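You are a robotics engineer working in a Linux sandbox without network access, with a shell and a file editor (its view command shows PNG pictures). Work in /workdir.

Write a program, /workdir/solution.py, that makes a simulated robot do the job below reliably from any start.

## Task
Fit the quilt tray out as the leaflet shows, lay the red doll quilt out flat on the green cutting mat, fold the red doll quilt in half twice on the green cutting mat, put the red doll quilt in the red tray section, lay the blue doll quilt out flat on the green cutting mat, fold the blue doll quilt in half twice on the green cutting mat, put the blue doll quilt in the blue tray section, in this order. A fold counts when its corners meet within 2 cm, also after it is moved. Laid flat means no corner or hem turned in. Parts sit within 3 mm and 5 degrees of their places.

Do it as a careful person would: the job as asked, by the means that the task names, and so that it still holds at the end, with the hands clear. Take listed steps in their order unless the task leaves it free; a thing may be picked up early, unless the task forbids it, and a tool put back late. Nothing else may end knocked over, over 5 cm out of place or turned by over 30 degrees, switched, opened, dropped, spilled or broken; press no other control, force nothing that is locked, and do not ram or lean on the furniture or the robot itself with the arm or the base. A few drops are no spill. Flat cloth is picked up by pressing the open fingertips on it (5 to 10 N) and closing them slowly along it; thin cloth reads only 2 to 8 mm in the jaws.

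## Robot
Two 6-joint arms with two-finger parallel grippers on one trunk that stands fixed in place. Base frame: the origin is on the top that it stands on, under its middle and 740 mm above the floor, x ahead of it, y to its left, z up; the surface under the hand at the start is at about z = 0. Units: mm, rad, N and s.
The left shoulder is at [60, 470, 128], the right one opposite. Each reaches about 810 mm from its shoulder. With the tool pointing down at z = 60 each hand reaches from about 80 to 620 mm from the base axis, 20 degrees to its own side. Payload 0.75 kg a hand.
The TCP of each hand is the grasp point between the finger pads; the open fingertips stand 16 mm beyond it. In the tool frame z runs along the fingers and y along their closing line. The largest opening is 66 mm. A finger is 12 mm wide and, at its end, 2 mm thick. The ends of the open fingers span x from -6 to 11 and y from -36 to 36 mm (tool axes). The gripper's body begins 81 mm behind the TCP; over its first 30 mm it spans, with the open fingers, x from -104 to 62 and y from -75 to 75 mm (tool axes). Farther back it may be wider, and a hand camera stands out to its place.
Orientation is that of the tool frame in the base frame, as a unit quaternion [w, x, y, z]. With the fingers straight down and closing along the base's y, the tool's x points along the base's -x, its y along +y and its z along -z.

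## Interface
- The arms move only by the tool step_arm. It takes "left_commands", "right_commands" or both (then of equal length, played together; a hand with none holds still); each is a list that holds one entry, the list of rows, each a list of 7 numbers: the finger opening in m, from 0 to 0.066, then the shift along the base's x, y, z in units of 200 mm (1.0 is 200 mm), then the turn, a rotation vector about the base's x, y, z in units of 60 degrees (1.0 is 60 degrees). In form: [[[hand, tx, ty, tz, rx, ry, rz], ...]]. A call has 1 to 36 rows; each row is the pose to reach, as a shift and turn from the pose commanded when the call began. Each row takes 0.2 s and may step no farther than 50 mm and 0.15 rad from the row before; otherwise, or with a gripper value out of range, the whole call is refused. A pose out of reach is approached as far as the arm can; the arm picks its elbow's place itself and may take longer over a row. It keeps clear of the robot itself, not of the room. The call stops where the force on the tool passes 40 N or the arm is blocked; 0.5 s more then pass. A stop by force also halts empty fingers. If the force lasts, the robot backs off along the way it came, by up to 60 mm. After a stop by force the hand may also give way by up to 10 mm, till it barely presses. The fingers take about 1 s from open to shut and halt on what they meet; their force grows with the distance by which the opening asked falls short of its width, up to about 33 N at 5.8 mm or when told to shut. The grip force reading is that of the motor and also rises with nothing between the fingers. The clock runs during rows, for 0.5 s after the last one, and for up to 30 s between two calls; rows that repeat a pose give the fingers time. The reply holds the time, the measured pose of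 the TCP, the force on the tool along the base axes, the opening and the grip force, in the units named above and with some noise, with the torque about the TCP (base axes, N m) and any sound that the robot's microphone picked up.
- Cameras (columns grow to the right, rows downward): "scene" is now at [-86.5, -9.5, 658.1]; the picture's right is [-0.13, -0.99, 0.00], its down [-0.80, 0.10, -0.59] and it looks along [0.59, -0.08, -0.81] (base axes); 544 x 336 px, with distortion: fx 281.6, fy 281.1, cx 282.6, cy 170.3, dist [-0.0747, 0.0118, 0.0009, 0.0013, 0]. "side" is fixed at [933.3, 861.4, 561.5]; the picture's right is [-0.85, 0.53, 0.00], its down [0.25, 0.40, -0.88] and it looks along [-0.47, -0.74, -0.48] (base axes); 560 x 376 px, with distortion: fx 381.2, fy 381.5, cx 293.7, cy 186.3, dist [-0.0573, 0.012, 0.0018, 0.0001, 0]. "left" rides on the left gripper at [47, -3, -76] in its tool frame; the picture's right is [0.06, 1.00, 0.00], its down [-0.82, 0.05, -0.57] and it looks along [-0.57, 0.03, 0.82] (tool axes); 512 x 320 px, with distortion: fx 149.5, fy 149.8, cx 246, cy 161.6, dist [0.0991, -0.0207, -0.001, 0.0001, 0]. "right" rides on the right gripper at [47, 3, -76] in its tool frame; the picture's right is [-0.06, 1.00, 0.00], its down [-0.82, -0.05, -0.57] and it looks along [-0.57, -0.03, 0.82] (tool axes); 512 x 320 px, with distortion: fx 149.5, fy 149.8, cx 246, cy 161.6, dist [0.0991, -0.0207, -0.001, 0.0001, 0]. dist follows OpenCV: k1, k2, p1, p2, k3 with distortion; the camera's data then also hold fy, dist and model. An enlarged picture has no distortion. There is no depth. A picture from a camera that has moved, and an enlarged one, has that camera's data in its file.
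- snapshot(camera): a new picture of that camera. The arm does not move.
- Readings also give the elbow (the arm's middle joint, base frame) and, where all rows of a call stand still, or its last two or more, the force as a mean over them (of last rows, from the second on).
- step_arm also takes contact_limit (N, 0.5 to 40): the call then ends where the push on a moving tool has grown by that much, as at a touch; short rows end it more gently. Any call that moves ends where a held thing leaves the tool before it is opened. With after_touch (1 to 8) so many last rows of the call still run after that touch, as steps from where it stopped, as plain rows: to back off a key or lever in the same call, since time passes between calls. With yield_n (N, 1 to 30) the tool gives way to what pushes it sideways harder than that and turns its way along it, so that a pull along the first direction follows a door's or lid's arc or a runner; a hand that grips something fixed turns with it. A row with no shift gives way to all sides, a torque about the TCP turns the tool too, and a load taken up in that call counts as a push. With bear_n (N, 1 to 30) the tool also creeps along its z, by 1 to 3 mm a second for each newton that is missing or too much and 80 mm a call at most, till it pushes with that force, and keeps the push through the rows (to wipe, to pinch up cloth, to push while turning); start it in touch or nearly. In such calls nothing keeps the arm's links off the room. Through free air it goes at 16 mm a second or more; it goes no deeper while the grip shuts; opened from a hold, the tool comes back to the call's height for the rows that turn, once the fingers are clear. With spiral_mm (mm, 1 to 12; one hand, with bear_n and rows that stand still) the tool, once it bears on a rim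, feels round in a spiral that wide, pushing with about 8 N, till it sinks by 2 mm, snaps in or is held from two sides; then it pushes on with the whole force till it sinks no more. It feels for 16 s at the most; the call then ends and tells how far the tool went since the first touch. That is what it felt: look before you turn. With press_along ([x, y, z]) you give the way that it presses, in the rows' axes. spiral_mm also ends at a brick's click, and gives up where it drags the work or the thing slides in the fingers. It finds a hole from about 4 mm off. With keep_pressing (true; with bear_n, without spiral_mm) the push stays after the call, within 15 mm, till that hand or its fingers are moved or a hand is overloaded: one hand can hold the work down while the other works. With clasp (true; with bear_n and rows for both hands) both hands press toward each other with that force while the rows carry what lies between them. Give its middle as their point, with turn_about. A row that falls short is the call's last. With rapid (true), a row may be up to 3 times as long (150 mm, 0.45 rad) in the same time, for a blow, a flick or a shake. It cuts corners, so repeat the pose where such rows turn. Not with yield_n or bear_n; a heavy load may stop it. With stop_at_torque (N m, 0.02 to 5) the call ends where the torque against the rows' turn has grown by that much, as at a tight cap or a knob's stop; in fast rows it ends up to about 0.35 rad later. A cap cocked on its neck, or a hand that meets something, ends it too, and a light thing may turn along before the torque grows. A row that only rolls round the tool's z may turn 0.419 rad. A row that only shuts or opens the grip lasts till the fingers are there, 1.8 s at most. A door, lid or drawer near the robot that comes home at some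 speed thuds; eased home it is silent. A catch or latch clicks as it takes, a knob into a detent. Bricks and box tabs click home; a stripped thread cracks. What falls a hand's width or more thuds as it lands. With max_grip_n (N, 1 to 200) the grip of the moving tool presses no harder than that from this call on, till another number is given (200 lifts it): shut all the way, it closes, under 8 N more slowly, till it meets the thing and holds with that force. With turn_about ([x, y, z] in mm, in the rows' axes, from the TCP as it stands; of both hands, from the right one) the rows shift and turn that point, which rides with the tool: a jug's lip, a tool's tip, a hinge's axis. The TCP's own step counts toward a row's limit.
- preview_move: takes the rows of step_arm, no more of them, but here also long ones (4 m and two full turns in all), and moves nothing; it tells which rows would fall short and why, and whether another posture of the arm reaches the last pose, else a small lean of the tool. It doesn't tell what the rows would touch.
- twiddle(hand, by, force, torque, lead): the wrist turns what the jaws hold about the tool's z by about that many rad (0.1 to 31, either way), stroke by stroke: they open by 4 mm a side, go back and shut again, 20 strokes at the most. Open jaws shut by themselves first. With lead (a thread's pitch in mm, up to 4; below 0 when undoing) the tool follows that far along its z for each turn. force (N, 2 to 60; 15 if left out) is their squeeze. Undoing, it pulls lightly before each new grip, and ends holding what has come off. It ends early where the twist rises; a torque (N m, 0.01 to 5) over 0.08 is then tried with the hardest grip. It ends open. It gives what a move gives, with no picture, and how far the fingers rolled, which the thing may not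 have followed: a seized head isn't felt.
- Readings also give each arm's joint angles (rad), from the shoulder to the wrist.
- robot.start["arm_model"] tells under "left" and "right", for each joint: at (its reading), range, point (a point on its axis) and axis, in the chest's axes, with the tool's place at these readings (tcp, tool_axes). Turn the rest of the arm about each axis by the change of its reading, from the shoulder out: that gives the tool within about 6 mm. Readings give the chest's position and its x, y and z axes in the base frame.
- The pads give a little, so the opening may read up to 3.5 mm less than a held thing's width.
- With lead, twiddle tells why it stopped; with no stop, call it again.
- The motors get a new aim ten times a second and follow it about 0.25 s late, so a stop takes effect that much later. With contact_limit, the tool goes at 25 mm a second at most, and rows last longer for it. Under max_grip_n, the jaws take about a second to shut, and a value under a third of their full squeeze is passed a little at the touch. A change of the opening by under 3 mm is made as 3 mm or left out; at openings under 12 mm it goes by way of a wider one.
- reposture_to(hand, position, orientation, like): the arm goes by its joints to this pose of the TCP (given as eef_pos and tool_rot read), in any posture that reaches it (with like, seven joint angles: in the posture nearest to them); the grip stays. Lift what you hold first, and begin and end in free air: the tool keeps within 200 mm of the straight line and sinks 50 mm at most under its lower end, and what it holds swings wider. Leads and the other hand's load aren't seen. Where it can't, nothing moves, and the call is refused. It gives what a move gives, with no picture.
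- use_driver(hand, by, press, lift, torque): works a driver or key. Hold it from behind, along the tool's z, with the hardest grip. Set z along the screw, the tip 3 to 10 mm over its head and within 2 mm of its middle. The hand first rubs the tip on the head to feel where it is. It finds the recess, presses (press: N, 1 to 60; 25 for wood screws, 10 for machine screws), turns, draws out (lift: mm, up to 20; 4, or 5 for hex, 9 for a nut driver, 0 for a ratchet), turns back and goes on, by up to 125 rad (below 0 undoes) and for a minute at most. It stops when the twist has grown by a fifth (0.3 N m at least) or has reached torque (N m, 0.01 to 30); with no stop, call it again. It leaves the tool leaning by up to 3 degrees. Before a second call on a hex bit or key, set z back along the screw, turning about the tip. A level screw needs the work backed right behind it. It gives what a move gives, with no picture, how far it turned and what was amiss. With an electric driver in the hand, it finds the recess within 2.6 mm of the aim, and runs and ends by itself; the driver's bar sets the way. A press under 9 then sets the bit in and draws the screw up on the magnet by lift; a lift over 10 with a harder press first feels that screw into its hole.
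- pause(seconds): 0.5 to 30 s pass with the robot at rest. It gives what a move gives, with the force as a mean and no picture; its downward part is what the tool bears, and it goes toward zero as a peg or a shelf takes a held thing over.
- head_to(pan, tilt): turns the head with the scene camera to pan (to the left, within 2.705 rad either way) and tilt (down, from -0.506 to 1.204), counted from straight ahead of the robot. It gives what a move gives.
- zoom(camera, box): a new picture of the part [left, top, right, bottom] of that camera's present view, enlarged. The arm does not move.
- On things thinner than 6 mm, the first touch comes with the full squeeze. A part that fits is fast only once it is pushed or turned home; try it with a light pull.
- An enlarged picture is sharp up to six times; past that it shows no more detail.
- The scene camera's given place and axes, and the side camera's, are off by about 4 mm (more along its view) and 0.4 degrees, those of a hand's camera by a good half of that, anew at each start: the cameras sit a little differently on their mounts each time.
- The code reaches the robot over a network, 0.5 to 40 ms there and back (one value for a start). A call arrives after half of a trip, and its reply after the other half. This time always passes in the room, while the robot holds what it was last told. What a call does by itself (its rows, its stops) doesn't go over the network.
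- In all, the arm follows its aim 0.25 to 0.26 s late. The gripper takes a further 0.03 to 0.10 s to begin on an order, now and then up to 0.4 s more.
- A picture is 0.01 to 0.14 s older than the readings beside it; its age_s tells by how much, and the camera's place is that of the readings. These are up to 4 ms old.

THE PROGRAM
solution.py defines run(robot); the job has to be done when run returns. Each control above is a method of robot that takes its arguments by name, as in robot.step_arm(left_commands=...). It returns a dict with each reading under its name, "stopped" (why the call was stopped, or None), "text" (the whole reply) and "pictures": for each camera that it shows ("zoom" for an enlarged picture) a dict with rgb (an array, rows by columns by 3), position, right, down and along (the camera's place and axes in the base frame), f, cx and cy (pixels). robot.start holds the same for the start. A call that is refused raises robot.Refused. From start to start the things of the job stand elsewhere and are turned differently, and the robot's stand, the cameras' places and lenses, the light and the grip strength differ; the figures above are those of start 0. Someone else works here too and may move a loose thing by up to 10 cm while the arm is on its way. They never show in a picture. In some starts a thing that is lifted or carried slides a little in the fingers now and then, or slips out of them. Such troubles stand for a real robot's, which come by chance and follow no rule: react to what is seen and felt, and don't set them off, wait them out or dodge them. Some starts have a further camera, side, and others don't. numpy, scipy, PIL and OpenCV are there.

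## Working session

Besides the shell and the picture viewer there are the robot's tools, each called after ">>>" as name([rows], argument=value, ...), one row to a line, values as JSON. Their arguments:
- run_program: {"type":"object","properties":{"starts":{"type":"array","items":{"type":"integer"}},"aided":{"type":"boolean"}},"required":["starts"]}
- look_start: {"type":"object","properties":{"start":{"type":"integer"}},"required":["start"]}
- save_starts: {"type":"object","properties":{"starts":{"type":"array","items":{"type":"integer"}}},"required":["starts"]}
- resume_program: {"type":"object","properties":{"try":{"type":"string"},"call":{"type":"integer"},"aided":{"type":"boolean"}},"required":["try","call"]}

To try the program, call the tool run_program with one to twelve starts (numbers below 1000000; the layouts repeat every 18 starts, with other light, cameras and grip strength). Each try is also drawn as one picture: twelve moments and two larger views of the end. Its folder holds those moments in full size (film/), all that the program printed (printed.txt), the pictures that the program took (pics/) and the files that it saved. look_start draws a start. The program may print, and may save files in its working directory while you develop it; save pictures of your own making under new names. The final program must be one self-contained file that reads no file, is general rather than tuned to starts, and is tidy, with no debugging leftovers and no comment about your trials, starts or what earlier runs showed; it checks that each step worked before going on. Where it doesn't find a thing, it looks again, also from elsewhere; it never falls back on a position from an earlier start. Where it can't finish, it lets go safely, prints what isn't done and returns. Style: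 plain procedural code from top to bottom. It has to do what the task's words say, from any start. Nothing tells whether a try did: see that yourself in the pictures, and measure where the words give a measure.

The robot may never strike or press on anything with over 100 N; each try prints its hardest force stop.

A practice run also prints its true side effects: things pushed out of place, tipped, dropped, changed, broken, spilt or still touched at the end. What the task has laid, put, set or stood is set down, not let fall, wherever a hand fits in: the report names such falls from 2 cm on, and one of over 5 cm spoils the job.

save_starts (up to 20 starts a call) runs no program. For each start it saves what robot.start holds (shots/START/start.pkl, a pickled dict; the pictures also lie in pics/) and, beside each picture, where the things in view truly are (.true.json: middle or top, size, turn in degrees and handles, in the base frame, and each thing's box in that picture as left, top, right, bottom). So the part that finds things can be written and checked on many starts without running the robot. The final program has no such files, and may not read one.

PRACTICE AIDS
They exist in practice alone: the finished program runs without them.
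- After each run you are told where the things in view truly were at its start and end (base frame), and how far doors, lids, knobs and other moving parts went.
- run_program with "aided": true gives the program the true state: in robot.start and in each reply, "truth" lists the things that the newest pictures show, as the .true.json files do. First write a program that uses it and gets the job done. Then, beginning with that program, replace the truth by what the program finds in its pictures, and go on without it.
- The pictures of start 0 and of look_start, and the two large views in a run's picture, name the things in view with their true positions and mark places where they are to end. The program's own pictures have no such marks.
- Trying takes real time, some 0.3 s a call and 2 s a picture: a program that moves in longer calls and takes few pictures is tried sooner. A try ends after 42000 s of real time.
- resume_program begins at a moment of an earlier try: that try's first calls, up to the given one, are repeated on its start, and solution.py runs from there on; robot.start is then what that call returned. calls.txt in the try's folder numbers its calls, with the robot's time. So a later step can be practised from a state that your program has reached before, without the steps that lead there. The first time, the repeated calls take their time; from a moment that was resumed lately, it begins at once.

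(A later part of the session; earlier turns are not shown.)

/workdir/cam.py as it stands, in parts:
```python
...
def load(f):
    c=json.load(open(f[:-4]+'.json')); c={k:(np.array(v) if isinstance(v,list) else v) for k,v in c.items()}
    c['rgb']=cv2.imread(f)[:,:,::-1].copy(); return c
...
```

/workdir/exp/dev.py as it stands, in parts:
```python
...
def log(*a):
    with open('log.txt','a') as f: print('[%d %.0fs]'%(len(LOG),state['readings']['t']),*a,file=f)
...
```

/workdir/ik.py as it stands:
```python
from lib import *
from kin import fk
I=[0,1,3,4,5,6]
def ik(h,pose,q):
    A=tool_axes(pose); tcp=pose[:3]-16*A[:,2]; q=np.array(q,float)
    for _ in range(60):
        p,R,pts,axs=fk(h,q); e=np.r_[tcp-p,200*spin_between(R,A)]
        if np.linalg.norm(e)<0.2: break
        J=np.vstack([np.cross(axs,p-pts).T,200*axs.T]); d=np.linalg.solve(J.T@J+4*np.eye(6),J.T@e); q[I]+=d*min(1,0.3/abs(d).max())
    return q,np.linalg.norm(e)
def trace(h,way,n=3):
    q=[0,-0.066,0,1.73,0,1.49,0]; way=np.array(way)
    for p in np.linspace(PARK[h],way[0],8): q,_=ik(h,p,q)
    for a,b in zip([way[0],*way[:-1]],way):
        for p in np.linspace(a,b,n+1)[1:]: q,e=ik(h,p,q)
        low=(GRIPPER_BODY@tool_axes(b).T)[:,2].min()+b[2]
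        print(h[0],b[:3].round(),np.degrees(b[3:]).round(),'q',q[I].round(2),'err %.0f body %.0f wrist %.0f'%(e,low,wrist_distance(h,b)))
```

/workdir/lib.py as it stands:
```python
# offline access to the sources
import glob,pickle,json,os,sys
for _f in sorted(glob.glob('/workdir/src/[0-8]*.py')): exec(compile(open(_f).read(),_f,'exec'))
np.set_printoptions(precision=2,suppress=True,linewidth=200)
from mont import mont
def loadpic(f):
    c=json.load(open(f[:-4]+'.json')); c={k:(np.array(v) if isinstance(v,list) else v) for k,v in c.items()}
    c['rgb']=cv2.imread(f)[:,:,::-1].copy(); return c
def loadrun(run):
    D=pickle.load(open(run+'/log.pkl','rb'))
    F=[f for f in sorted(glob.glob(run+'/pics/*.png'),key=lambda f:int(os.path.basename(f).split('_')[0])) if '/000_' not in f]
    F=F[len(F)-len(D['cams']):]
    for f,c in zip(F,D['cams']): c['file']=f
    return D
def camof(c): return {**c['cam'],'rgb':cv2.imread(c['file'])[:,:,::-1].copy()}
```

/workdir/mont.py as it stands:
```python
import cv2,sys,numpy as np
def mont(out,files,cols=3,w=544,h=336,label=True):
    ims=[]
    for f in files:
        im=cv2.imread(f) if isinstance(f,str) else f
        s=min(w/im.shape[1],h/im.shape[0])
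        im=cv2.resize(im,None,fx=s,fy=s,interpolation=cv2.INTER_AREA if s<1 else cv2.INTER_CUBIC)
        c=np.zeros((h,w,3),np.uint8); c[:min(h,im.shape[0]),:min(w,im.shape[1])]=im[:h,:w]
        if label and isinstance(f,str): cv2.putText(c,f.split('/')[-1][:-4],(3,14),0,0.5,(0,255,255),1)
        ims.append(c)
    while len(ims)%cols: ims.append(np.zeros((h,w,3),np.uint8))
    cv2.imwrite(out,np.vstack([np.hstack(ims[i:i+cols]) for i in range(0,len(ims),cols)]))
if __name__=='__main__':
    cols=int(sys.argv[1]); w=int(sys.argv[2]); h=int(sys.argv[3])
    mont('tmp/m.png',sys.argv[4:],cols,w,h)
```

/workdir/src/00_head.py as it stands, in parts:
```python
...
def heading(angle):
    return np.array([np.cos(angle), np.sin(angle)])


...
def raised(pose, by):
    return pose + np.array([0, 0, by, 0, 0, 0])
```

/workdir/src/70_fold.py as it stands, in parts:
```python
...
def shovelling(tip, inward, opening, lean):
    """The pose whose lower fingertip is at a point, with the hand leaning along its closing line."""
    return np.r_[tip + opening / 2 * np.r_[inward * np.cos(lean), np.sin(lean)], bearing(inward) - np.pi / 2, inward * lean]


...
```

```bash
cd /workdir; cat exp/f6.py; cat exp/gfold.py; ls runs | tail -30; cat show.py shows.py; ls runs/043*; cat runs/043*/log.txt | cut -c1-260 | head -90
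```

```text
def look(tag,at=None,half=70):
    peek('red',tag,None,220); side(square_around(where('right') if at is None else at,half,20))
def main():
    restore(); c=folded_corners('red',4); nr,fr,fl,nl=c
    y0=bearing(fr+fl-nr-nl); mid=c.mean(0)
    shove('left',mid,state['mat'][:2]+[-60,105],y0-np.pi/2,-y0,32)
    c=folded_corners('red',4); nr,fr,fl,nl=c
    inward=unit(nl+fl-nr-fr); yaw=bearing(inward)-np.pi/2; edge=(nr+fr)/2
    state['opening']['left']=40.
    press_on('left',np.r_[edge+80*inward,32,yaw-np.pi/2,-0.35*inward],4.)
    state['opening']['right']=66.
    L=1.03
    press_on('right',shovelling(at_height(edge-14*inward,0),yaw,66,L),2.)
    look('borne'); dz=where('right')[2]-shovelling(at_height(edge,0),yaw,66,L)[2]; log('dz',dz)
    for d in (8,22,36):
        move({'right':shovelling(at_height(edge+d*inward,dz),yaw,66,L)},step=4,rest=1); look('in %d'%d)
    ws=np.r_[np.linspace(66,0,12),0]
    rows=rows_along('right',[shovelling(at_height(edge+36*inward,dz+(66-w)/11),yaw,w,0.85+(L-0.85)*w/66) for w in ws])
    call('step_arm',right_commands=[[[w/1000,*r[1:]] for w,r in zip(ws[1:],rows)]]); state['opening']['right']=0.; log('PINCH',gap('right'),fmt(where('right'))); look('shut')
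    move({'left':raised(where('left'),60)},step=15); park(['left'])
    g=where('right')
    move({'right':[np.r_[g[:2]+a*inward,z,yaw,l*inward] for a,z,l in ((5,40,.8),(25,100,.55),(60,160,.4),(60,240,.4))]},step=20,rest=2)
    peek('red','hang',None,260); side(square_around(where('right'),110,where('right')[2]-60))
    find_tray(); tray=state['tray']
    way=[np.r_[placed(tray,[-102,across+8,z]),yaw_of(tray),lean*tray[:2,1]] for across,z,lean in WAY_IN]
    move({'right':way[0]},step=22,rest=3); move({'right':way[1:]},step=14,rest=1)
    mid=placed(tray,[-102,0,0]); peek('red','down',mid,170)
    let_go(['right'],30.); park(); peek('red','stowed',mid,170); side(square_around(mid,140,30))
run=guarded(main)
def tilted(hand, pose, rotation_vector):
    return pose_of(hand, pose[:3], spin(rotation_vector) @ tool_axes(pose))

def stage(colour,tag,pics=False):
    C=peek(colour,tag,(where('left')+where('right'))/2,190)
    if C is None: return
    out=[]
    for h in HANDS:
        tip,axes=true_tool(h); k=np.argsort(np.linalg.norm(C-tip,axis=1))[:2]; out.append((h[0],tip.round().astype(int).tolist(),[(int(j),((C[j]-tip)@axes).round().astype(int).tolist()) for j in k],gap(h)))
    log('STAGE',tag,out)
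    if pics: side(square_around((where('left')+where('right'))/2+[30,0,0,0,0,0],130,20))

def fold(colour,corners,layers,tilt,insets=(20,20),skew=0.,bite=26.,rise=0.,press=5.,high=0.39,low=15.,extra=3.,pics=False,opening=38.):
    near_right, far_right, far_left, near_left = corners
    inward, along = unit(near_right + near_left - far_right - far_left), unit(near_left - near_right)
    shifts = np.outer([-insets[0], insets[1]], along)
    starts = np.array([far_left, far_right]) + shifts + bite * inward
    ends = np.array([near_left, near_right]) + shifts - skew * along - (bite + extra) * inward
    grasps = {}
    for hand, tip, other in zip(HANDS, starts, starts[::-1]):
        for lean in np.arange(0, 0.85, 0.03):
            pose = np.r_[tip, 0, bearing(along) - np.pi / 2 - SIDE[hand] * np.pi / 2, -SIDE[hand] * along * lean]
            bulk = (-SIDE[hand] * (GRIPPER_BODY @ tool_axes(pose).T)[:, :2] @ along).max()
            if wrist_distance(hand, biting(pose, inward, 0, rise)) < WRIST_REACH and bulk < np.linalg.norm(other - tip) / 2 - 12: break
        grasps[hand] = pose, inward
    if len(pinch(grasps, opening, rise, press)) == 2:
        stage(colour,'shut',pics)
        axis = np.cross(UP, np.r_[inward, 0])
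        length = np.linalg.norm(ends - starts, axis=1).mean(); first=-np.arcsin(rise / (11 + 1.3 * rise)); ways={}
        for hand, start, end in zip(HANDS, starts, ends):
            ways[hand] = [tilted(hand, np.r_[start + share * (end - start), 4+(low-4) * share + height/0.39*high * length, grasps[hand][0][3:]],
                                 axis * np.interp(share, (0, 0.3, 1), (first, 0, tilt))) for share, height in ARC]
        move(ways, step=20, rest=2)
        stage(colour,'end',pics)
        kept = len(holding(HANDS)) == 2
        commands={}; ws=np.linspace(0,20,5)
        for hand in HANDS:
            now=where(hand); y=tool_axes(now)[:,1]; y=y*np.sign(y[2])
            rows=rows_along(hand,[now+np.r_[y*w/2,0,0,0] for w in [*ws,20,20]])
            commands[hand+'_commands']=[[[w/1000,*r[1:]] for w,r in zip([*ws[1:],20],rows)]]; state['opening'][hand]=20.
        call('step_arm',**commands)
        stage(colour,'open',pics)
        move({hand: where(hand) - np.r_[60 * tool_axes(where(hand))[:, 2], 0, 0, 0] for hand in HANDS}, step=15)
        stage(colour,'out',pics); state['phase']='fold%d'%layers
        return kept
    let_go(HANDS); return False

def slide(start,end,turn,height,bulge=0.):
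    hand=min(HANDS,key=lambda h:max(np.linalg.norm(p-SHOULDER[h][:2]) for p in (start,end)))
    yaw=outward(hand,(start+end)/2)-turn/2
    state["opening"][hand] = WIDE_OPEN
    press_on(hand, reaching(hand, at_height(start, height), yaw, level=True), 5.0)
    way = [reaching(hand, at_height(start + share * (end - start)+[0,bulge*np.sin(np.pi*share)], where(hand)[2]), yaw + share * turn, level=True,reach=585)
           for share in np.linspace(0, 1, 9)[1:]]
    move({hand: way}, step=10, rest=1, bear_n=5.0, press_along=[0, 0, -1])
    move({hand: raised(where(hand), 50)}, step=15); state['phase']='slide'
def corners_of(colour,th=LAYER): return four_corners(quilt_outline(colour,th))
def yaw_off(c): return bearing(c[1]+c[2]-c[0]-c[3])
def swing(points,middle,goal,turn,height,yaw):
    """both hands press on cloth and carry it rigidly"""
    def poses(share,z):
        return {h:reaching(h,at_height(middle+share*(goal-middle)+turned(p-middle,share*turn),z[h]),yaw+share*turn,reach=578) for h,p in zip(HANDS,points)}
    state['opening'].update({h:40. for h in HANDS})
    first=poses(0,{h:height for h in HANDS})
    move({h:[raised(where(h),max(0,100-where(h)[2])),raised(p,80),raised(p,25)] for h,p in first.items()})
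    move({h:raised(p,5) for h,p in first.items()},step=12,rest=1)
    hold_still(HANDS,rows=7,bear_n=4.,press_along=[0,0,-1])
    z={h:where(h)[2] for h in HANDS}
    carry([poses(s,z) for s in np.linspace(0,1,9)[1:]],step=12,rest=1,bear_n=4.,press_along=[0,0,-1])
    peek('red','swung'); side(square_around(goal,200,60))
    move({h:raised(where(h),50) for h in HANDS},step=15); state['phase']='swing'
def turn_strip(c):
    nr,fr,fl,nl=c; along=unit(nl-nr); across=turned(along,-np.pi/2); L=np.linalg.norm(nl-nr)
    swing([nl-55*along+42*across,nr+55*along+65*across],c.mean(0),np.array([state['mat'][0]-MAT_HALF+5+L/2,0]),-bearing(along),12,bearing(along))
PAGE=((0.03,0.09,0.35,0.6),(0.12,0.22,0.8,0.95),(0.3,0.35,1.35,1.1),(0.5,0.39,1.85,1.0),(0.7,0.33,2.3,0.78),(0.88,0.19,2.75,0.6),(0.97,0.08,3.03,0.52),(1,0,np.pi,0.5))
def page(colour,corners,layers,bite=26.,inset=20.,rise=0.,press=5.,skew=0.,low=14.,high=1.,opening=38.,pics=False,watch=False):
    near_right, far_right, far_left, near_left = corners
    inward, along = unit(near_right + near_left - far_right - far_left), unit(near_left - near_right)
    shifts = np.outer([-bite, bite], along); yaw=bearing(along)-np.pi/2
    starts = np.array([far_left, far_right]) + shifts + inset * inward
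    ends = np.array([near_left, near_right]) + shifts - skew * along - inset * inward
    grasps={h:(np.r_[p,0,yaw,0,0],-SIDE[h]*along) for h,p in zip(HANDS,starts)}
    if len(pinch(grasps, opening, rise, press)) == 2:
        stage(colour,'shut',pics)
        length = np.linalg.norm(ends - starts, axis=1).mean()
        st=[{h:np.r_[a+share*(b-a),4+(low-4)*share+high*height*length,yaw-SIDE[h]*phi,-SIDE[h]*along*(lean+(0.12 if layers>1 and 2<phi<3.1 else 0))] for h,a,b in zip(HANDS,starts,ends)} for share,height,phi,lean in PAGE]
        if watch:
            for k in (0,2,4): carry(st[k:k+2],step=20); stage(colour,'arc%d'%k,pics)
            st=st[6:]
        carry(st,step=20,rest=2)
        stage(colour,'end',pics)
        kept = len(holding(HANDS)) == 2
        grip(HANDS,26.,rows=2)
        stage(colour,'open',pics)
        move({hand: where(hand) - np.r_[60 * tool_axes(where(hand))[:, 2], 0, 0, 0] for hand in HANDS}, step=15)
        stage(colour,'out',pics); state['phase']='fold%d'%layers
        return kept
    let_go(HANDS); return False
021_start0
022_start0
023_start0
024_start0
025_start0
026_start0
027_start0
028_start0
029_start0
030_start0
031_start2
032_start2
033_start2
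034_start2
035_start2
036_start2
037_start2
038_start0
038_start1
038_start3
038_start4
038_start5
038_start6
038_start7
038_start8
039_start2
040_start2
041_start2
042_start2
043_start2
# show.py run [names] [first last] : montage of a run's pictures, labelled by tag
import sys
from lib import *
run=sys.argv[1]; names=sys.argv[2].split(',') if len(sys.argv)>2 else None
lo,hi=(int(sys.argv[3]),int(sys.argv[4])) if len(sys.argv)>4 else (17,999)
cols=int(sys.argv[5]) if len(sys.argv)>5 else 4
D=loadrun(run); ims=[]
for k,c in enumerate(D['cams']):
    if lo<=k<=hi and (names is None or names==['all'] or c['name'] in names):
        im=cv2.imread(c['file']); cv2.putText(im,'%d %s'%(k,c['tag']),(4,22),0,0.8,(0,255,255),2); ims.append(im)
mont('tmp/m.png',ims,cols,1600//cols,int(1600//cols*0.68)); print(len(ims))
# shows.py names lo cols run1 run2 ... : one montage over several runs
import sys
from lib import *
names=sys.argv[1].split(','); lo=int(sys.argv[2]); cols=int(sys.argv[3]); ims=[]
for run in sys.argv[4:]:
    D=loadrun(run)
    for k,c in enumerate(D['cams']):
        if k>=lo and (c['name'] in names or c['name']+':'+str(c['tag']) in names):
            im=cv2.imread(c['file']); cv2.putText(im,'%s %d %s'%(run[5:],k,c['tag']),(4,22),0,0.8,(0,255,255),2); ims.append(im)
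mont('tmp/m.png',ims,cols,1600//cols,int(1600//cols*0.68)); print(len(ims))
calls.txt
film
film.png
log.pkl
log.txt
pics
printed.txt
solution.py
[1 148s]   pic 0 scene
[2 148s]   pic 1 left
[3 148s]   pic 2 right
[4 148s]   pic 3 scene
[4 148s] TRUE red  [[170, 112, 3], [189, -181, 7], [467, -167, 6], [444, 128, 13]] open 1.0 top 13.0
[4 148s] SEEN [[191, -186], [468, -170], [449, 130], [178, 114]] [278. 300. 271. 301.] rough 5
[4 148s] FLAT red
[4 148s] >> fold 1 {'bite': 28.0, 'rise': 0.0, 'press': 7.0, 'low': 14.0, 'beyond': 5.0, 'skew': 5.0, 'lean': 0.0}
[5 151s]   move left (427.4 120.7 35.0 | 3.3 0.0 0.0) err (0.0 4.6 -3.8 | 0.6 -0.5 1.1) F [1.1, -0.8, 3.3] gap 39.9 
[5 151s]   move right (445.9 -163.0 35.0 | 3.3 0.0 0.0) err (-0.7 -2.6 -4.0 | -0.3 -0.5 -1.0) F [0.5, 0.2, 2.9] gap 40.3 
[6 151s]   pic 4 scene
[7 152s]   move left (427.4 120.7 9.0 | 3.3 0.0 0.0) err (-0.8 1.1 -1.8 | -0.0 -0.1 0.2) F [0.7, 0.8, 2.3] gap 39.9 
[7 152s]   move right (445.9 -163.0 9.0 | 3.3 0.0 0.0) err (-1.1 -0.0 -1.0 | 0.2 -0.3 -0.1) F [1.5, 1.7, 3.2] gap 40.3 
[8 154s]   hold left {'bear_n': 7.0, 'press_along': [0, 0, -1]} (428.4 119.7 2.9 | 3.1 0.2 -0.4) F [2.4, -1.5, 11.4] gap 39.5 0.1 
[8 154s]   hold right {'bear_n': 7.0, 'press_along': [0, 0, -1]} (446.3 -162.1 3.5 | 3.5 0.0 0.3) F [-0.3, 0.0, 9.6] gap 40.3 0.1 
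[10 156s]   pic 5 scene
[10 156s] TRUE red f1shut [[174, 113, 4], [199, -185, 7], [470, -143, 2], [446, 104, 22]] open 0.96 top 22.0
[10 156s] STAGE f1shut [('l', [433, 101, 4], [(3, [-14, 3, -18]), (2, [-23, -245, 4])], 6.8), ('r', [449, -145, 5], [(2, [-22, 1, 3]), (3, [-9, 249, -16])], 2.7)]
[11 156s]   pic 6 side
[12 156s]   pic 7 side
[12 156s] PINCH {'left': ('(428.6 100.7 0.0 | 3.3 0.0 0.0)', 6.8), 'right': ('(444.8 -143.1 0.0 | 3.3 0.0 0.0)', 2.7)}
[14 167s]   move left (196.3 81.5 23.0 | -176.7 1.7 -28.6) err (-2.6 -0.1 -1.5 | -0.1 -0.8 1.1) F [-1.5, 5.6, 1.3] gap 2.3 
[14 167s]   move right (205.8 -161.1 23.0 | 183.3 -1.7 28.6) err (-4.2 0.2 0.3 | 0.5 -1.4 -1.5) F [2.1, -0.1, 3.5] gap 2.3 
[15 168s]   move left (196.3 81.5 14.0 | -176.7 1.7 -28.6) err (-0.9 1.9 -1.8 | 0.1 -0.3 0.6) F [0.7, -0.3, 4.1] gap 2.3 
[15 168s]   move right (205.8 -161.1 14.0 | 183.3 -1.7 28.6) err (-0.7 1.3 0.5 | 0.2 0.2 0.1) F [0.1, 0.6, 4.7] gap 2.3 
[16 168s]   pic 8 scene
[16 168s] TRUE red f1end [[176, 112, 3], [189, -182, 8], [190, -150, 16], [180, 92, 26]] open 0.51 top 38.0
[16 168s] STAGE f1end [('l', [195, 83, 12], [(3, [-15, -2, -17]), (0, [-17, -31, -6])], 2.3), ('r', [205, -160, 14], [(2, [-14, -10, 4]), (1, [-17, 22, -5])], 2.3)]
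[17 168s]   pic 9 side
[18 169s]   hold left {} (195.8 82.7 12.3 | -176.8 1.5 -28.2) F [1.1, -0.8, 3.8] gap 25.8 0.1 
[18 169s]   hold right {} (205.4 -160.4 12.7 | 183.3 -1.5 28.5) F [0.2, 1.3, 5.0] gap 26.2 0.0 
[19 171s]   move left (194.3 111.1 65.2 | -176.8 1.5 -28.2) err (-0.9 0.2 0.5 | -0.4 -0.1 0.0) F [2.6, -6.0, -2.8] gap 26.2 
[19 171s]   move right (207.0 -189.0 65.4 | 183.3 -1.5 28.5) err (2.3 1.4 1.5 | 0.4 0.1 0.5) F [-0.6, 0.5, -5.0] gap 26.2 
[21 179s]   move left (250.0 490.0 200.0 | 0.0 0.0 0.0) err (1.8 -3.9 3.5 | -0.0 -1.5 1.1) F [-4.3, 0.0, -4.2] gap 26.2 
[21 179s]   move right (250.0 -490.0 200.0 | 0.0 0.0 0.0) err (-2.0 2.6 1.6 | 0.2 -1.4 -0.5) F [-4.5, 0.4, -3.9] gap 26.2 
[22 179s]   pic 10 scene
[22 179s] TRUE red fold1 [[176, 117, 4], [188, -181, 7], [193, -187, 10], [175, 102, 11]] open 0.52 top 17.0
[22 179s] SEEN [[186, -192], [321, -180], [309, 118], [184, 118]] [136. 299. 125. 310.] rough 10
[22 179s] FOLDED red 2 True
[22 179s] >> turn_strip
[23 183s]   move left (228.1 65.1 43.0 | 92.5 0.0 0.0) err (-1.8 1.8 -4.6 | 0.1 -0.5 2.4) F [-0.5, -1.7, 3.4] gap 40.3 
[23 183s]   move right (248.6 -134.1 43.0 | 92.5 0.0 0.0) err (-0.6 -5.1 -3.2 | 0.2 -0.4 -0.4) F [-0.5, 1.5, 3.0] gap 40.3 
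[24 183s]   pic 11 scene
[25 185s]   move left (228.1 65.1 17.0 | 92.5 0.0 0.0) err (-0.0 1.8 -0.8 | 0.3 -0.3 -0.1) F [0.5, -1.0, 3.8] gap 40.3 
[25 185s]   move right (248.6 -134.1 17.0 | 92.5 0.0 0.0) err (0.4 -0.3 -1.0 | -0.2 -0.1 0.0) F [0.4, 1.4, 3.1] gap 40.3 
[26 186s]   hold left {'bear_n': 4.0, 'press_along': [0, 0, -1]} (228.3 66.1 7.1 | 92.7 -0.2 -0.5) F [-0.6, -0.4, 7.9] gap 39.9 0.1 
[26 186s]   hold right {'bear_n': 4.0, 'press_along': [0, 0, -1]} (249.4 -133.6 8.2 | 92.2 0.0 0.2) F [-0.9, -0.4, 7.7] gap 40.3 0.0 
[27 192s]   move left (448.0 17.5 7.1 | 0.0 4.5 -5.2) err (-1.4 -7.2 0.1 | -0.4 -1.5 -0.5) F [2.3, -4.6, 11.2] gap 40.3 
[27 192s]   move right (248.1 5.8 8.2 | 0.0 0.0 0.0) err (0.2 2.5 -0.9 | -0.1 0.4 -1.1) F [-4.8, -11.0, 6.4] gap 40.3 
[28 193s]   move left (446.6 10.4 57.2 | -0.4 3.0 -5.7) err (-1.2 3.5 -16.4 | 0.1 0.3 -0.4) F [1.3, -1.9, -3.9] gap 40.3 
[28 193s]   move right (248.3 8.3 57.3 | -0.1 0.4 -1.1) err (-0.6 -2.0 -11.8 | 0.4 -0.5 -1.2) F [-0.2, 2.8, -4.8] gap 40.3 
[29 197s]   move left (250.0 490.0 200.0 | 0.0 0.0 0.0) err (1.6 0.8 17.3 | 0.0 1.3 -1.6) F [5.4, 0.6, 2.4] gap 40.3 
[29 197s]   move right (250.0 -490.0 200.0 | 0.0 0.0 0.0) err (2.0 1.7 14.0 | -0.3 0.7 1.4) F [-2.9, 0.2, -4.3] gap 40.3 
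[30 197s]   pic 12 scene
[30 197s] TRUE red turn_strip [[498, 62, 3], [203, 69, 7], [197, 64, 9], [486, 63, 10]] open 0.52 top 17.0
[30 197s] SEEN [[201, -67], [488, -77], [492, 61], [196, 73]] [287. 138. 296. 141.] rough 8
[30 197s] FOLDED red 2 True
[30 197s] >> fold 2 {'bite': 31.0, 'rise': 11.0, 'press': 4.0, 'low': 24.0, 'beyond': 0.0, 'skew': 0.0, 'lean': 0.1}
[31 201s]   move left (469.3 51.9 40.5 | -2.1 -0.5 -14.8) err (-1.2 0.9 -10.0 | 0.1 -0.7 1.1) F [0.7, -1.8, 2.9] gap 42.9 
[31 201s]   move right (466.1 -65.6 40.5 | -2.1 0.5 14.8) err (-5.4 0.9 -9.7 | 0.0 -1.0 -1.0) F [0.6, 2.4, 2.7] gap 43.3 
[32 201s]   pic 13 scene
[33 202s]   move left (469.3 51.9 14.5 | -2.1 -0.5 -14.8) err (-0.5 1.2 -2.5 | -0.0 -0.3 0.2) F [3.2, -2.0, 3.4] gap 42.9 
[33 202s]   move right (466.1 -65.6 14.5 | -2.1 0.5 14.8) err (1.6 -1.5 -2.1 | -0.1 0.1 -0.1) F [0.2, -0.1, 3.0] gap 43.3 
[34 204s]   hold left {'bear_n': 4.0, 'press_along': [0, 0, -1]} (469.0 52.8 5.8 | -1.8 -0.7 -14.8) F [-0.1, 0.6, 8.4] gap 43.3 0.5 
[34 204s]   hold right {'bear_n': 4.0, 'press_along': [0, 0, -1]} (468.0 -67.3 7.3 | -2.4 0.7 15.0) F [3.8, 2.1, 11.4] gap 43.7 1.1 
[36 206s]   pic 14 scene
[36 206s] TRUE red f2shut [[498, 38, 13], [209, 70, 7], [201, 63, 10], [489, 43, 13]] open 0.47 top 23.0
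[36 206s] STAGE f2shut [('l', [475, 35, 6], [(3, [-14, 4, -10]), (0, [-23, 0, -8])], 7.6), ('r', [473, -48, 6], [(0, [-20, 81, 33]), (3, [-11, 85, 35])], 4.2)]
[37 206s]   pic 15 side
[37 206s] PINCH {'left': ('(468.6 31.1 0.0 | -2.1 0.0 0.0)', 7.6), 'right': ('(466.9 -44.9 0.0 | -2.1 0.0 0.0)', 4.2)}
[39 215s]   move left (217.0 42.2 33.0 | -182.1 -1.2 -34.4) err (-3.8 -2.5 -2.4 | 0.1 -1.0 1.5) F [-0.6, 2.5, 1.8] gap 3.8 
[39 215s]   move right (221.7 -38.8 33.0 | 177.9 1.2 34.4) err (-3.8 0.1 -1.0 | -0.1 -1.3 -1.5) F [-0.5, -3.4, 2.6] gap 3.8 
[40 217s]   move left (217.0 42.2 24.0 | -182.1 -1.2 -34.4) err (-1.1 0.6 -0.2 | -0.1 -0.1 0.3) F [1.5, -0.4, 3.1] gap 3.8 
[40 217s]   move right (221.7 -38.8 24.0 | 177.9 1.2 34.4) err (0.1 -0.9 -0.8 | -0.1 -0.1 -0.3) F [1.0, 0.7, 4.8] gap 3.8 
[41 217s]   pic 16 scene
[41 217s] TRUE red f2end pack at [206.  68.] order [1 2 0 3] d [[-7, -6], [-16, -28], [1, -13]] z [ 8. 13. 19. 39.] top 56.0 SPREAD 32
[41 217s] STAGE f2end [('l', [216, 43, 24], [(3, [-9, -1, -19]), (0, [-26, 0, 6])], 3.8), ('r', [222, -40, 23], [(0, [-35, -63, 48]), (3, [-18, -87, 40])], 3.8)]
[42 217s]   pic 17 side
[43 218s]   hold left {} (216.0 44.2 22.5 | -182.6 -1.4 -34.1) F [-0.2, -1.9, 3.5] gap 25.8 0.0 
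[43 218s]   hold right {} (222.6 -40.1 22.8 | 177.9 1.5 34.0) F [0.8, 0.5, 3.4] gap 25.8 0.1 
[44 220s]   move left (217.4 77.8 72.2 | -182.6 -1.4 -34.1) err (-0.5 -2.4 1.9 | -0.5 -0.1 -0.3) F [3.8, -6.8, -2.4] gap 25.8 
[44 220s]   move right (221.2 -73.6 72.6 | 177.9 1.5 34.0) err (-2.7 1.4 -0.9 | 0.5 -0.4 -0.1) F [3.2, 7.1, -4.0] gap 25.8 
[46 228s]   move left (250.0 490.0 200.0 | 0.0 0.0 0.0) err (0.5 -4.1 4.9 | -0.3 -1.8 0.8) F [-4.3, -0.3, -3.8] gap 25.8 
[46 228s]   move right (250.0 -490.0 200.0 | 0.0 0.0 0.0) err (1.4 4.0 6.6 | 0.6 -1.8 -1.3) F [-3.9, 0.6, -4.1] gap 25.8 
[47 228s]   pic 18 scene
[47 228s] TRUE red fold2 pack at [206.  69.] order [1 2 0 3] d [[-9, -7], [-13, -21], [-2, 1]] z [ 7.  9. 18. 19.] top 49.0 SPREAD 25
[47 228s] SEEN [[202, -71], [346, -71], [341, 67], [198, 71]] [144. 138. 142. 142.] rough 9
[47 228s] FOLDED red 4 True
[48 232s]   move left (271.9 -0.9 57.0 | -1.1 0.0 0.0) err (-2.1 5.1 -9.4 | 0.2 0.5 1.4) F [0.5, -1.1, 3.3] gap 39.9 
[49 232s]   pic 19 scene
```

```bash
cd /workdir; cat runs/043*/log.txt | cut -c1-300 | sed -n 90,135p; python3 show.py runs/043_start2 all 5 24 5; cat lib.py | head -50; cat mkresume.py
```

```text
[49 232s]   pic 19 scene
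[50 233s]   move left (271.9 -0.9 31.0 | -1.1 0.0 0.0) err (1.1 1.4 -0.4 | 0.2 0.0 0.2) F [0.2, -2.3, 3.3] gap 39.9 
[51 235s]   hold left {'bear_n': 4.0, 'press_along': [0, 0, -1]} (273.5 -0.5 15.0 | -0.9 0.0 -0.2) F [0.6, -1.1, 6.3] gap 39.5 0.0 
[52 238s]   move left (394.5 13.7 15.0 | -1.1 0.0 -0.0) err (-8.8 -10.7 -2.4 | -1.2 -0.1 -0.6) F [-10.8, 10.0, 6.3] gap 39.5 
[53 240s]   move left (385.7 2.9 62.6 | -2.3 -0.1 -0.6) err (8.5 9.5 -17.4 | 1.4 -0.5 1.1) F [-6.0, 7.5, -3.5] gap 39.9 
[54 244s]   move left (250.0 490.0 200.0 | 0.0 0.0 0.0) err (-0.8 -2.6 16.3 | 0.0 0.6 -1.7) F [2.6, 0.3, -2.4] gap 39.9 
[55 244s]   pic 20 scene
[55 244s] TRUE red slide pack at [321.  77.] order [1 2 0 3] d [[-8, -7], [-10, -18], [-2, 1]] z [ 6.  9. 18. 19.] top 48.0 SPREAD 21
[55 244s] SEEN [[318, -61], [459, -66], [457, 74], [314, 79]] [141. 139. 142. 140.] rough 8
[55 244s] FOLDED red 4 True
[56 244s]   pic 21 scene
[56 244s] TRUE red section pack at [321.  77.] order [1 2 0 3] d [[-8, -7], [-10, -18], [-2, 1]] z [ 6.  9. 18. 19.] top 48.0 SPREAD 21
[56 244s] >> put_away
[57 249s]   move left (408.1 5.9 59.0 | -92.0 -0.9 -25.8) err (-0.5 2.9 -8.3 | -0.1 -0.8 0.5) F [1.3, -0.9, 3.0] gap 30.0 
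[58 249s]   pic 22 scene
[59 250s]   move left (408.1 5.9 33.0 | -92.0 -0.9 -25.8) err (-1.1 0.7 -2.2 | 0.1 -0.4 0.3) F [1.8, -3.1, 2.1] gap 30.0 
[60 252s]   hold left {'bear_n': 4.0, 'press_along': [0, 0, -1]} (407.9 5.5 17.8 | -91.7 -0.9 -25.9) F [0.9, -1.8, 5.9] gap 30.0 0.0 
[61 257s]   move right (320.0 8.9 58.8 | -92.0 57.3 -2.0) err (-10.2 -64.6 71.0 | 12.4 -8.3 -1.8) F [0.4, -7.6, -0.3] gap 65.7 
[62 257s]   move right (320.0 8.9 32.8 | -92.0 57.3 -2.0) err (-9.3 -61.6 95.8 | 12.4 -8.1 -1.8) F [-1.6, -8.8, 0.2] gap 65.7 
[63 259s]   hold right {'bear_n': 2.0, 'press_along': [0, 0, -1]} (310.7 -52.3 125.4 | -79.4 49.0 -4.0) F [-2.2, -7.2, 0.9] gap 65.7 0.1 
[64 260s]   move right (370.0 7.2 125.4 | -92.0 57.3 -2.0) err (-55.9 -55.7 -0.8 | 12.4 -8.2 -1.5) F [-1.9, -8.5, -0.8] gap 65.7 
[66 262s]   pic 23 scene
[66 262s] TRUE red pashut pack at [322.  77.] order [1 2 3 0] d [[-9, -7], [-2, 1], [-10, -18]] z [ 7.  9. 19. 21.] top 50.0 SPREAD 21
[66 262s] STAGE pashut [('r', [295, -47, 106], [(0, [116, -21, 69]), (2, [128, -25, 79]), (3, [134, -12, 75]), (1, [134, -19, 86])], 0.0)]
[67 262s]   pic 24 side
[68 264s]   move left (408.0 5.5 76.9 | -91.6 -1.0 -26.0) err (0.7 -1.3 -7.8 | -0.4 -0.5 0.6) F [1.1, -1.2, -4.9] gap 30.0 
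[69 269s]   move left (250.0 490.0 200.0 | 0.0 0.0 0.0) err (0.6 -1.6 13.9 | -0.3 0.6 1.7) F [0.0, 0.5, -3.6] gap 30.0 
[70 269s]   pic 25 scene
[70 269s] TRUE red paend pack at [321.  77.] order [1 2 0 3] d [[-8, -7], [-9, -17], [-1, 1]] z [ 6.  9. 18. 18.] top 47.0 SPREAD 20
[70 269s] STAGE paend [('r', [295, -46, 107], [(0, [117, -24, 73]), (2, [128, -27, 80]), (3, [133, -15, 77]), (1, [134, -22, 87])], 0.0)]
[71 269s]   pic 26 side
[72 271s]   hold right {} (295.3 -45.9 107.2 | -80.2 40.1 -3.0) F [0.1, 1.7, -2.1] gap 66.1 0.0 
[73 272s]   move right (256.6 -43.0 153.0 | -80.2 40.1 -3.0) err (-0.3 -2.2 -5.6 | 0.7 0.2 -0.8) F [1.0, 0.9, -4.0] gap 66.1 
[74 278s]   move right (250.0 -490.0 200.0 | 0.0 0.0 0.0) err (-0.6 1.9 9.6 | -1.3 -1.6 0.6) F [-4.8, 0.2, -4.1] gap 66.1 
[75 278s]   pic 27 scene
[75 278s] TRUE red put_away pack at [321.  77.] order [1 2 0 3] d [[-8, -7], [-9, -17], [-1, 1]] z [ 6.  9. 18. 18.] top 47.0 SPREAD 20
[75 278s] SEEN [[318, -61], [458, -65], [459, 73], [315, 79]] [140. 139. 144. 141.] rough 8
[75 278s] FOLDED red 4 True
[76 278s]   pic 28 scene
[76 278s] TRUE red section pack at [321.  77.] order [1 2 0 3] d [[-8, -7], [-9, -17], [-1, 1]] z [ 6.  9. 18. 18.] top 47.0 SPREAD 20
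[76 278s] >> put_away
[77 283s]   move left (408.4 5.7 59.0 | -92.1 -1.0 -25.8) err (-3.8 5.0 -8.2 | 0.2 -1.1 0.9) F [1.1, -1.6, 3.4] gap 30.0 
[78 283s]   pic 29 scene
[79 284s]   move left (408.4 5.7 33.0 | -92.1 -1.0 -25.8) err (2.5 0.5 -0.6 | 0.1 0.2 -0.1) F [1.4, -1.2, 3.9] gap 30.0 
[80 286s]   hold left {'bear_n': 4.0, 'press_along': [0, 0, -1]} (411.6 5.4 18.2 | -91.9 -0.5 -26.0) F [0.0, 0.4, 6.9] gap 30.0 0.1 
[81 291s]   move right (320.3 9.0 58.8 | -92.1 57.3 -2.1) err (-9.3 -69.3 70.7 | 12.8 -8.5 -1.3) F [-0.4, -9.0, -1.5] gap 66.1 
20
# offline access to the sources
import glob,pickle,json,os,sys
for _f in sorted(glob.glob('/workdir/src/[0-8]*.py')): exec(compile(open(_f).read(),_f,'exec'))
np.set_printoptions(precision=2,suppress=True,linewidth=200)
from mont import mont
def loadpic(f):
    c=json.load(open(f[:-4]+'.json')); c={k:(np.array(v) if isinstance(v,list) else v) for k,v in c.items()}
    c['rgb']=cv2.imread(f)[:,:,::-1].copy(); return c
def loadrun(run):
    D=pickle.load(open(run+'/log.pkl','rb'))
    F=[f for f in sorted(glob.glob(run+'/pics/*.png'),key=lambda f:int(os.path.basename(f).split('_')[0])) if '/000_' not in f]
    F=F[len(F)-len(D['cams']):]
    for f,c in zip(F,D['cams']): c['file']=f
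    return D
def camof(c): return {**c['cam'],'rgb':cv2.imread(c['file'])[:,:,::-1].copy()}
# mkresume.py run -> exp/resume_state.py (calibration of that run, for resume_program)
import sys,pickle,base64,zlib
st=pickle.load(open(sys.argv[1]+'/log.pkl','rb'))['state']
keep={k:st[k] for k in st if k in ('offsets','fingers','doubt','mat','scene error','mat colour','tray','divider','fitted','off','backdrop','fixtures','true mat','tried','let go at')}
if 'fingers' not in keep:
    from lib import *
    D=loadrun(sys.argv[1]); keep['fingers']={}
    for h in HANDS:
        cs=[c for c in D['cams'] if c['name']==h][:6]; r={}
        for x in D['log'][:cs[-1]['n']]: r.update(x['r'])
        state['readings']=r; P=[loadpic(c['file']) for c in cs]; keep['fingers'][h]=finger_offset([p['rgb'] for p in P],P[-1],*read_tool(h))
print(keep['fingers'])
if 'backdrop' in keep: keep['backdrop']=keep['backdrop'].astype('float16').round(1)
open('exp/resume_state.py','w').write('''
def restore():
    import base64,zlib
    state.update(pickle.loads(zlib.decompress(base64.b64decode(%r))))
    for h in HANDS: state['opening'][h]=gap(h) if gap(h)>10 else 0.0
    for n in ('scene',*HANDS): snapshot(n)
_begin=begin
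def begin(robot):
    class R: start={**robot.start,'pictures':{h:None for h in HANDS}}
    _begin(R); state['robot']=robot
def side(points):
    if 'side' not in state['mounts']: state['mounts']['side']=(call('snapshot',camera='side')['pictures']['side'],None,None); _keep('side',state['mounts']['side'][0])
    v=state['mounts']['side'][0]; px=project(v,points); lo=np.clip(px.min(0),0,[500,330]); hi=np.clip(px.max(0),lo+40,[560,376])
    return _keep('side',call('zoom',camera='side',box=[int(x) for x in (*lo,*hi)])['pictures']['zoom'])
'''%base64.b64encode(zlib.compress(pickle.dumps(keep))))
```

View /workdir/tmp/m.png

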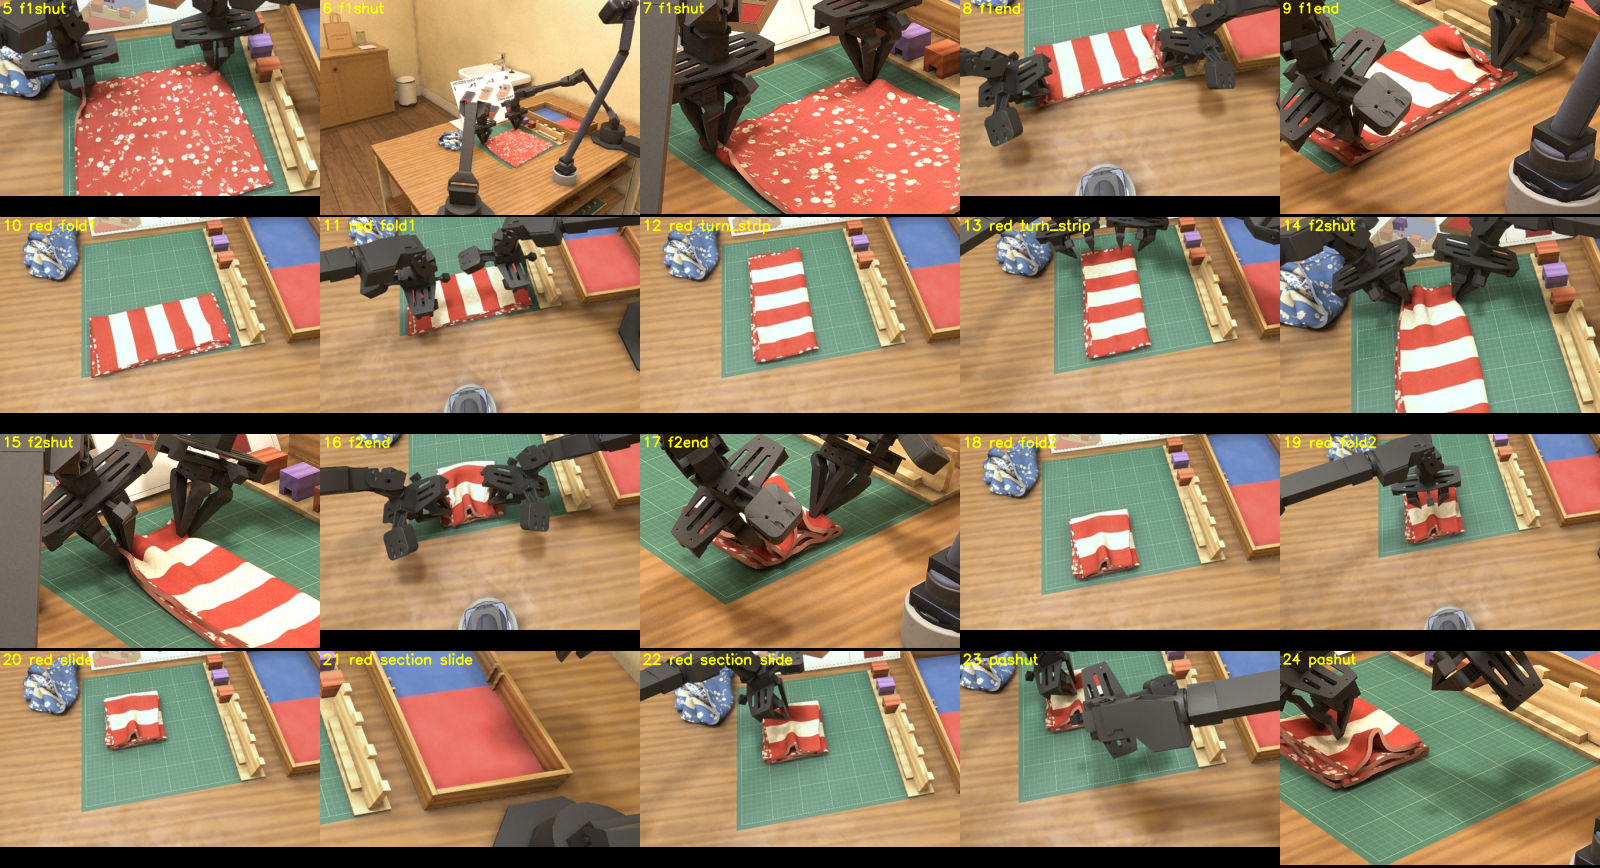

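```bash
cd /workdir; cat > tmp/t.py <<'E'
from ik import *
import pickle
s=pickle.load(open('shots/0/start.pkl','rb'))
for j in s['arm_model']['right']['joints'] if 'joints' in s['arm_model']['right'] else s['arm_model']['right']: print(j if isinstance(j,str) else (j.get('range'),))
def sh(tip,inward,opening,lean,flip): 
    p=shovelling(np.r_[tip,0.],np.array(inward),opening,lean); p[3]+=flip*np.pi; return p
for name,tip,ang in (('near',(330,10),0),('diag30',(300,-10),0.52),('diag45',(290,-20),0.78),('diag60',(290,-30),1.05),('right',(290,-40),1.57)):
  for flip in (0,1):
    print(name,flip); p=sh(tip,heading(ang),66,1.0,flip); trace('right',[raised(p,100),p])
E
python3 tmp/t.py; cat kin.py | head -30; grep -n "out of reach" runs/043*/calls.txt | head -3; python3 -c "
import pickle
D=pickle.load(open('/workdir/runs/043_start2/log.pkl','rb'))
print(D['log'][60]['r']['text'][:900]); print(D['log'][60]['r'].keys())"
```

```text
at
range
point
axis
slides
tcp
tool_axes
near 0
r [348.  10. 128.] [-90.  57.   0.] q [ 1.35  0.56  1.37 -1.08  1.2   3.34] err 0 body 117 wrist 505
r [348.  10.  28.] [-90.  57.   0.] q [ 1.35  0.72  1.44 -1.17  1.1   3.58] err 0 body 17 wrist 492
near 1
r [348.  10. 128.] [90. 57.  0.] q [ 1.35  0.56  1.37 -1.08  1.2   0.2 ] err 0 body 117 wrist 505
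r [348.  10.  28.] [90. 57.  0.] q [ 1.35  0.73  1.44 -1.17  1.1   0.44] err 0 body 17 wrist 492
diag30 0
r [315.  -1. 128.] [-60.  50.  28.] q [ 1.32  0.26  1.86 -1.33  0.67  3.34] err 0 body 117 wrist 408
r [315.  -1.  28.] [-60.  50.  28.] q [ 1.32  0.48  1.93 -1.7   0.65  3.8 ] err 0 body 17 wrist 391
diag30 1
r [315.  -1. 128.] [120.  50.  28.] q [ 1.32  0.26  1.86 -1.32  0.67  0.19] err 0 body 117 wrist 408
r [315.  -1.  28.] [120.  50.  28.] q [ 1.32  0.48  1.93 -1.69  0.65  0.66] err 0 body 17 wrist 391
diag45 0
r [303.  -7. 128.] [-45.  41.  40.] q [ 1.24  0.16  2.01 -1.53  0.39  3.36] err 0 body 117 wrist 372
r [303.  -7.  28.] [-45.  41.  40.] q [ 1.24  0.4   2.09 -2.19  0.48  4.08] err 0 body 17 wrist 354
diag45 1
r [303.  -7. 128.] [135.  41.  40.] q [ 1.24  0.16  2.01 -1.52  0.39  0.21] err 0 body 117 wrist 372
r [303.  -7.  28.] [135.  41.  40.] q [ 1.24  0.4   2.09 -2.18  0.48  0.93] err 0 body 17 wrist 354
diag60 0
r [299. -15. 128.] [-30.  29.  50.] q [ 1.11  0.1   2.09  0.72 -0.07  0.89] err 0 body 117 wrist 353
r [299. -15.  28.] [-30.  29.  50.] q [ 1.11  0.35  2.17  0.13 -0.39  1.48] err 0 body 17 wrist 333
diag60 1
r [299. -15. 128.] [150.  29.  50.] q [ 1.11  0.1   2.09  0.75 -0.07 -2.28] err 0 body 117 wrist 353
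r [299. -15.  28.] [150.  29.  50.] q [ 1.11  0.35  2.17  0.13 -0.39 -1.66] err 0 body 17 wrist 333
right 0
r [290. -22. 128.] [-0.  0. 57.] q [ 0.86  0.16  2.02  1.42  0.59 -0.26] err 0 body 117 wrist 370
r [290. -22.  28.] [-0.  0. 57.] q [ 0.86  0.39  2.1   1.88  0.62 -0.81] err 0 body 17 wrist 352
right 1
r [290. -22. 128.] [180.   0.  57.] q [ 0.86  0.16  2.02  1.42  0.59 -3.4 ] err 0 body 117 wrist 370
r [290. -22.  28.] [180.   0.  57.] q [ 0.86  0.39  2.1   1.88  0.61 -3.96] err 0 body 17 wrist 352
import pickle,numpy as np
from scipy.spatial.transform import Rotation as Rot
np.set_printoptions(precision=2,suppress=True,linewidth=200)
M=pickle.load(open('shots/0/start.pkl','rb'))['arm_model']
def fk(h,q):
    m=M[h]; R=np.eye(3); t=np.array([0,0,128.]); pts=[];axs=[]
    for i in (0,1,3,4,5,6):
        a=np.array(m['axis'][i]);p=np.array(m['point'][i]); a=a/np.linalg.norm(a)
        pts.append(R@p+t);axs.append(R@a)
        Ri=Rot.from_rotvec(a*(q[i]-m['at'][i])).as_matrix()
        t=t+R@(p-Ri@p); R=R@Ri
    return R@np.array(m['tcp'])+t,R@np.array(m['tool_axes']).T,np.array(pts),np.array(axs)
if __name__=='__main__':
    A=pickle.load(open('tmp/cal.pkl','rb'))
    for model in ('joint','joint+tool','joint+tool+sag','joint+tool+base','joint+tool+back','joint+tool+sag+back','joint+tool+sag+base+back'):
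      tot=[]
      for run,res in A.items():
        for h in('left','right'):
            rs=[r for r in res if r['cam']==h]
            X=[];Y=[];W=[]
            for r in rs:
                st=r['st'];q=st[h+'_joint angles'];p,R,pts,axs=fk(h,q); p=np.array(st[h+'_eef_pos'])
                x=r['x'];c=r['c']['position']
                e=c+x[:3]+Rot.from_rotvec(x[3:]).apply(p-c)-p
                y=np.r_[e,x[3:]]
                J=np.vstack([np.cross(axs,p-pts).T,axs.T])
                cols=[J*0.03]
                if 'tool' in model: cols.append(np.block([[R*4,np.zeros((3,3))],[np.zeros((3,3)),R*0.03]]))
                if 'base' in model:
                    d=p-pts[1]; cols.append(np.block([[np.eye(3)*3,np.cross(np.eye(3),d).T*.01],[np.zeros((3,3)),np.eye(3)*.01]]))
t: 256.6
left_eef_pos: [416.7, 16.7, 26.3]
left_tool_rot: [0.15, 0.721, 0.661, -0.14]
left_wrist_force: [1.8, -1.1, 5.7]
left_torque: [0.23, 0.1, -0.07]
left_finger_gap: 30.0
left_gripper_force: 0.1
left_joint angles: [0.808, 0.696, 0.0, 1.253, 0.358, 0.92, -1.03]
left_elbow: [225.2, 298.2, 320.2]
right_eef_pos: [304.6, -36.3, 147.0]
right_tool_rot: [0.367, 0.527, 0.721, 0.26]
right_wrist_force: [0.4, -7.6, -0.3]
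right_torque: [0.12, 0.13, 0.14]
right_finger_gap: 65.7
right_gripper_force: 0.0
right_joint angles: [1.381, 0.386, 0.0, 1.587, -1.014, 1.201, 3.054]
right_elbow: [92.0, -305.0, 383.0]
right hand out of reach, approached as far as the arm can: row 22 (row 22: joint 6 at its end (1 is at the shoulder); short by 21.0 mm and 0.087 rad)
right joints allow a turn about the tool's z of: [0.0, -6.109]
chest position: [0.0, -0.1, 127.9]
chest axes: [[1.0, 0.0, 0.0001], [0.0, 1.0, 0.0], 
dict_keys(['stopped', 'text', 't', 'left_eef_pos', 'left_tool_rot', 'left_wrist_force', 'left_torque', 'left_finger_gap', 'left_gripper_force', 'left_joint angles', 'left_elbow', 'right_eef_pos', 'right_tool_rot', 'right_wrist_force', 'right_torque', 'right_finger_gap', 'right_gripper_force', 'right_joint angles', 'right_elbow', 'right hand out of reach, approached as far as the arm can', "right joints allow a turn about the tool's z of", 'chest position', 'chest axes', 'head pan, tilt', 'truth'])
```

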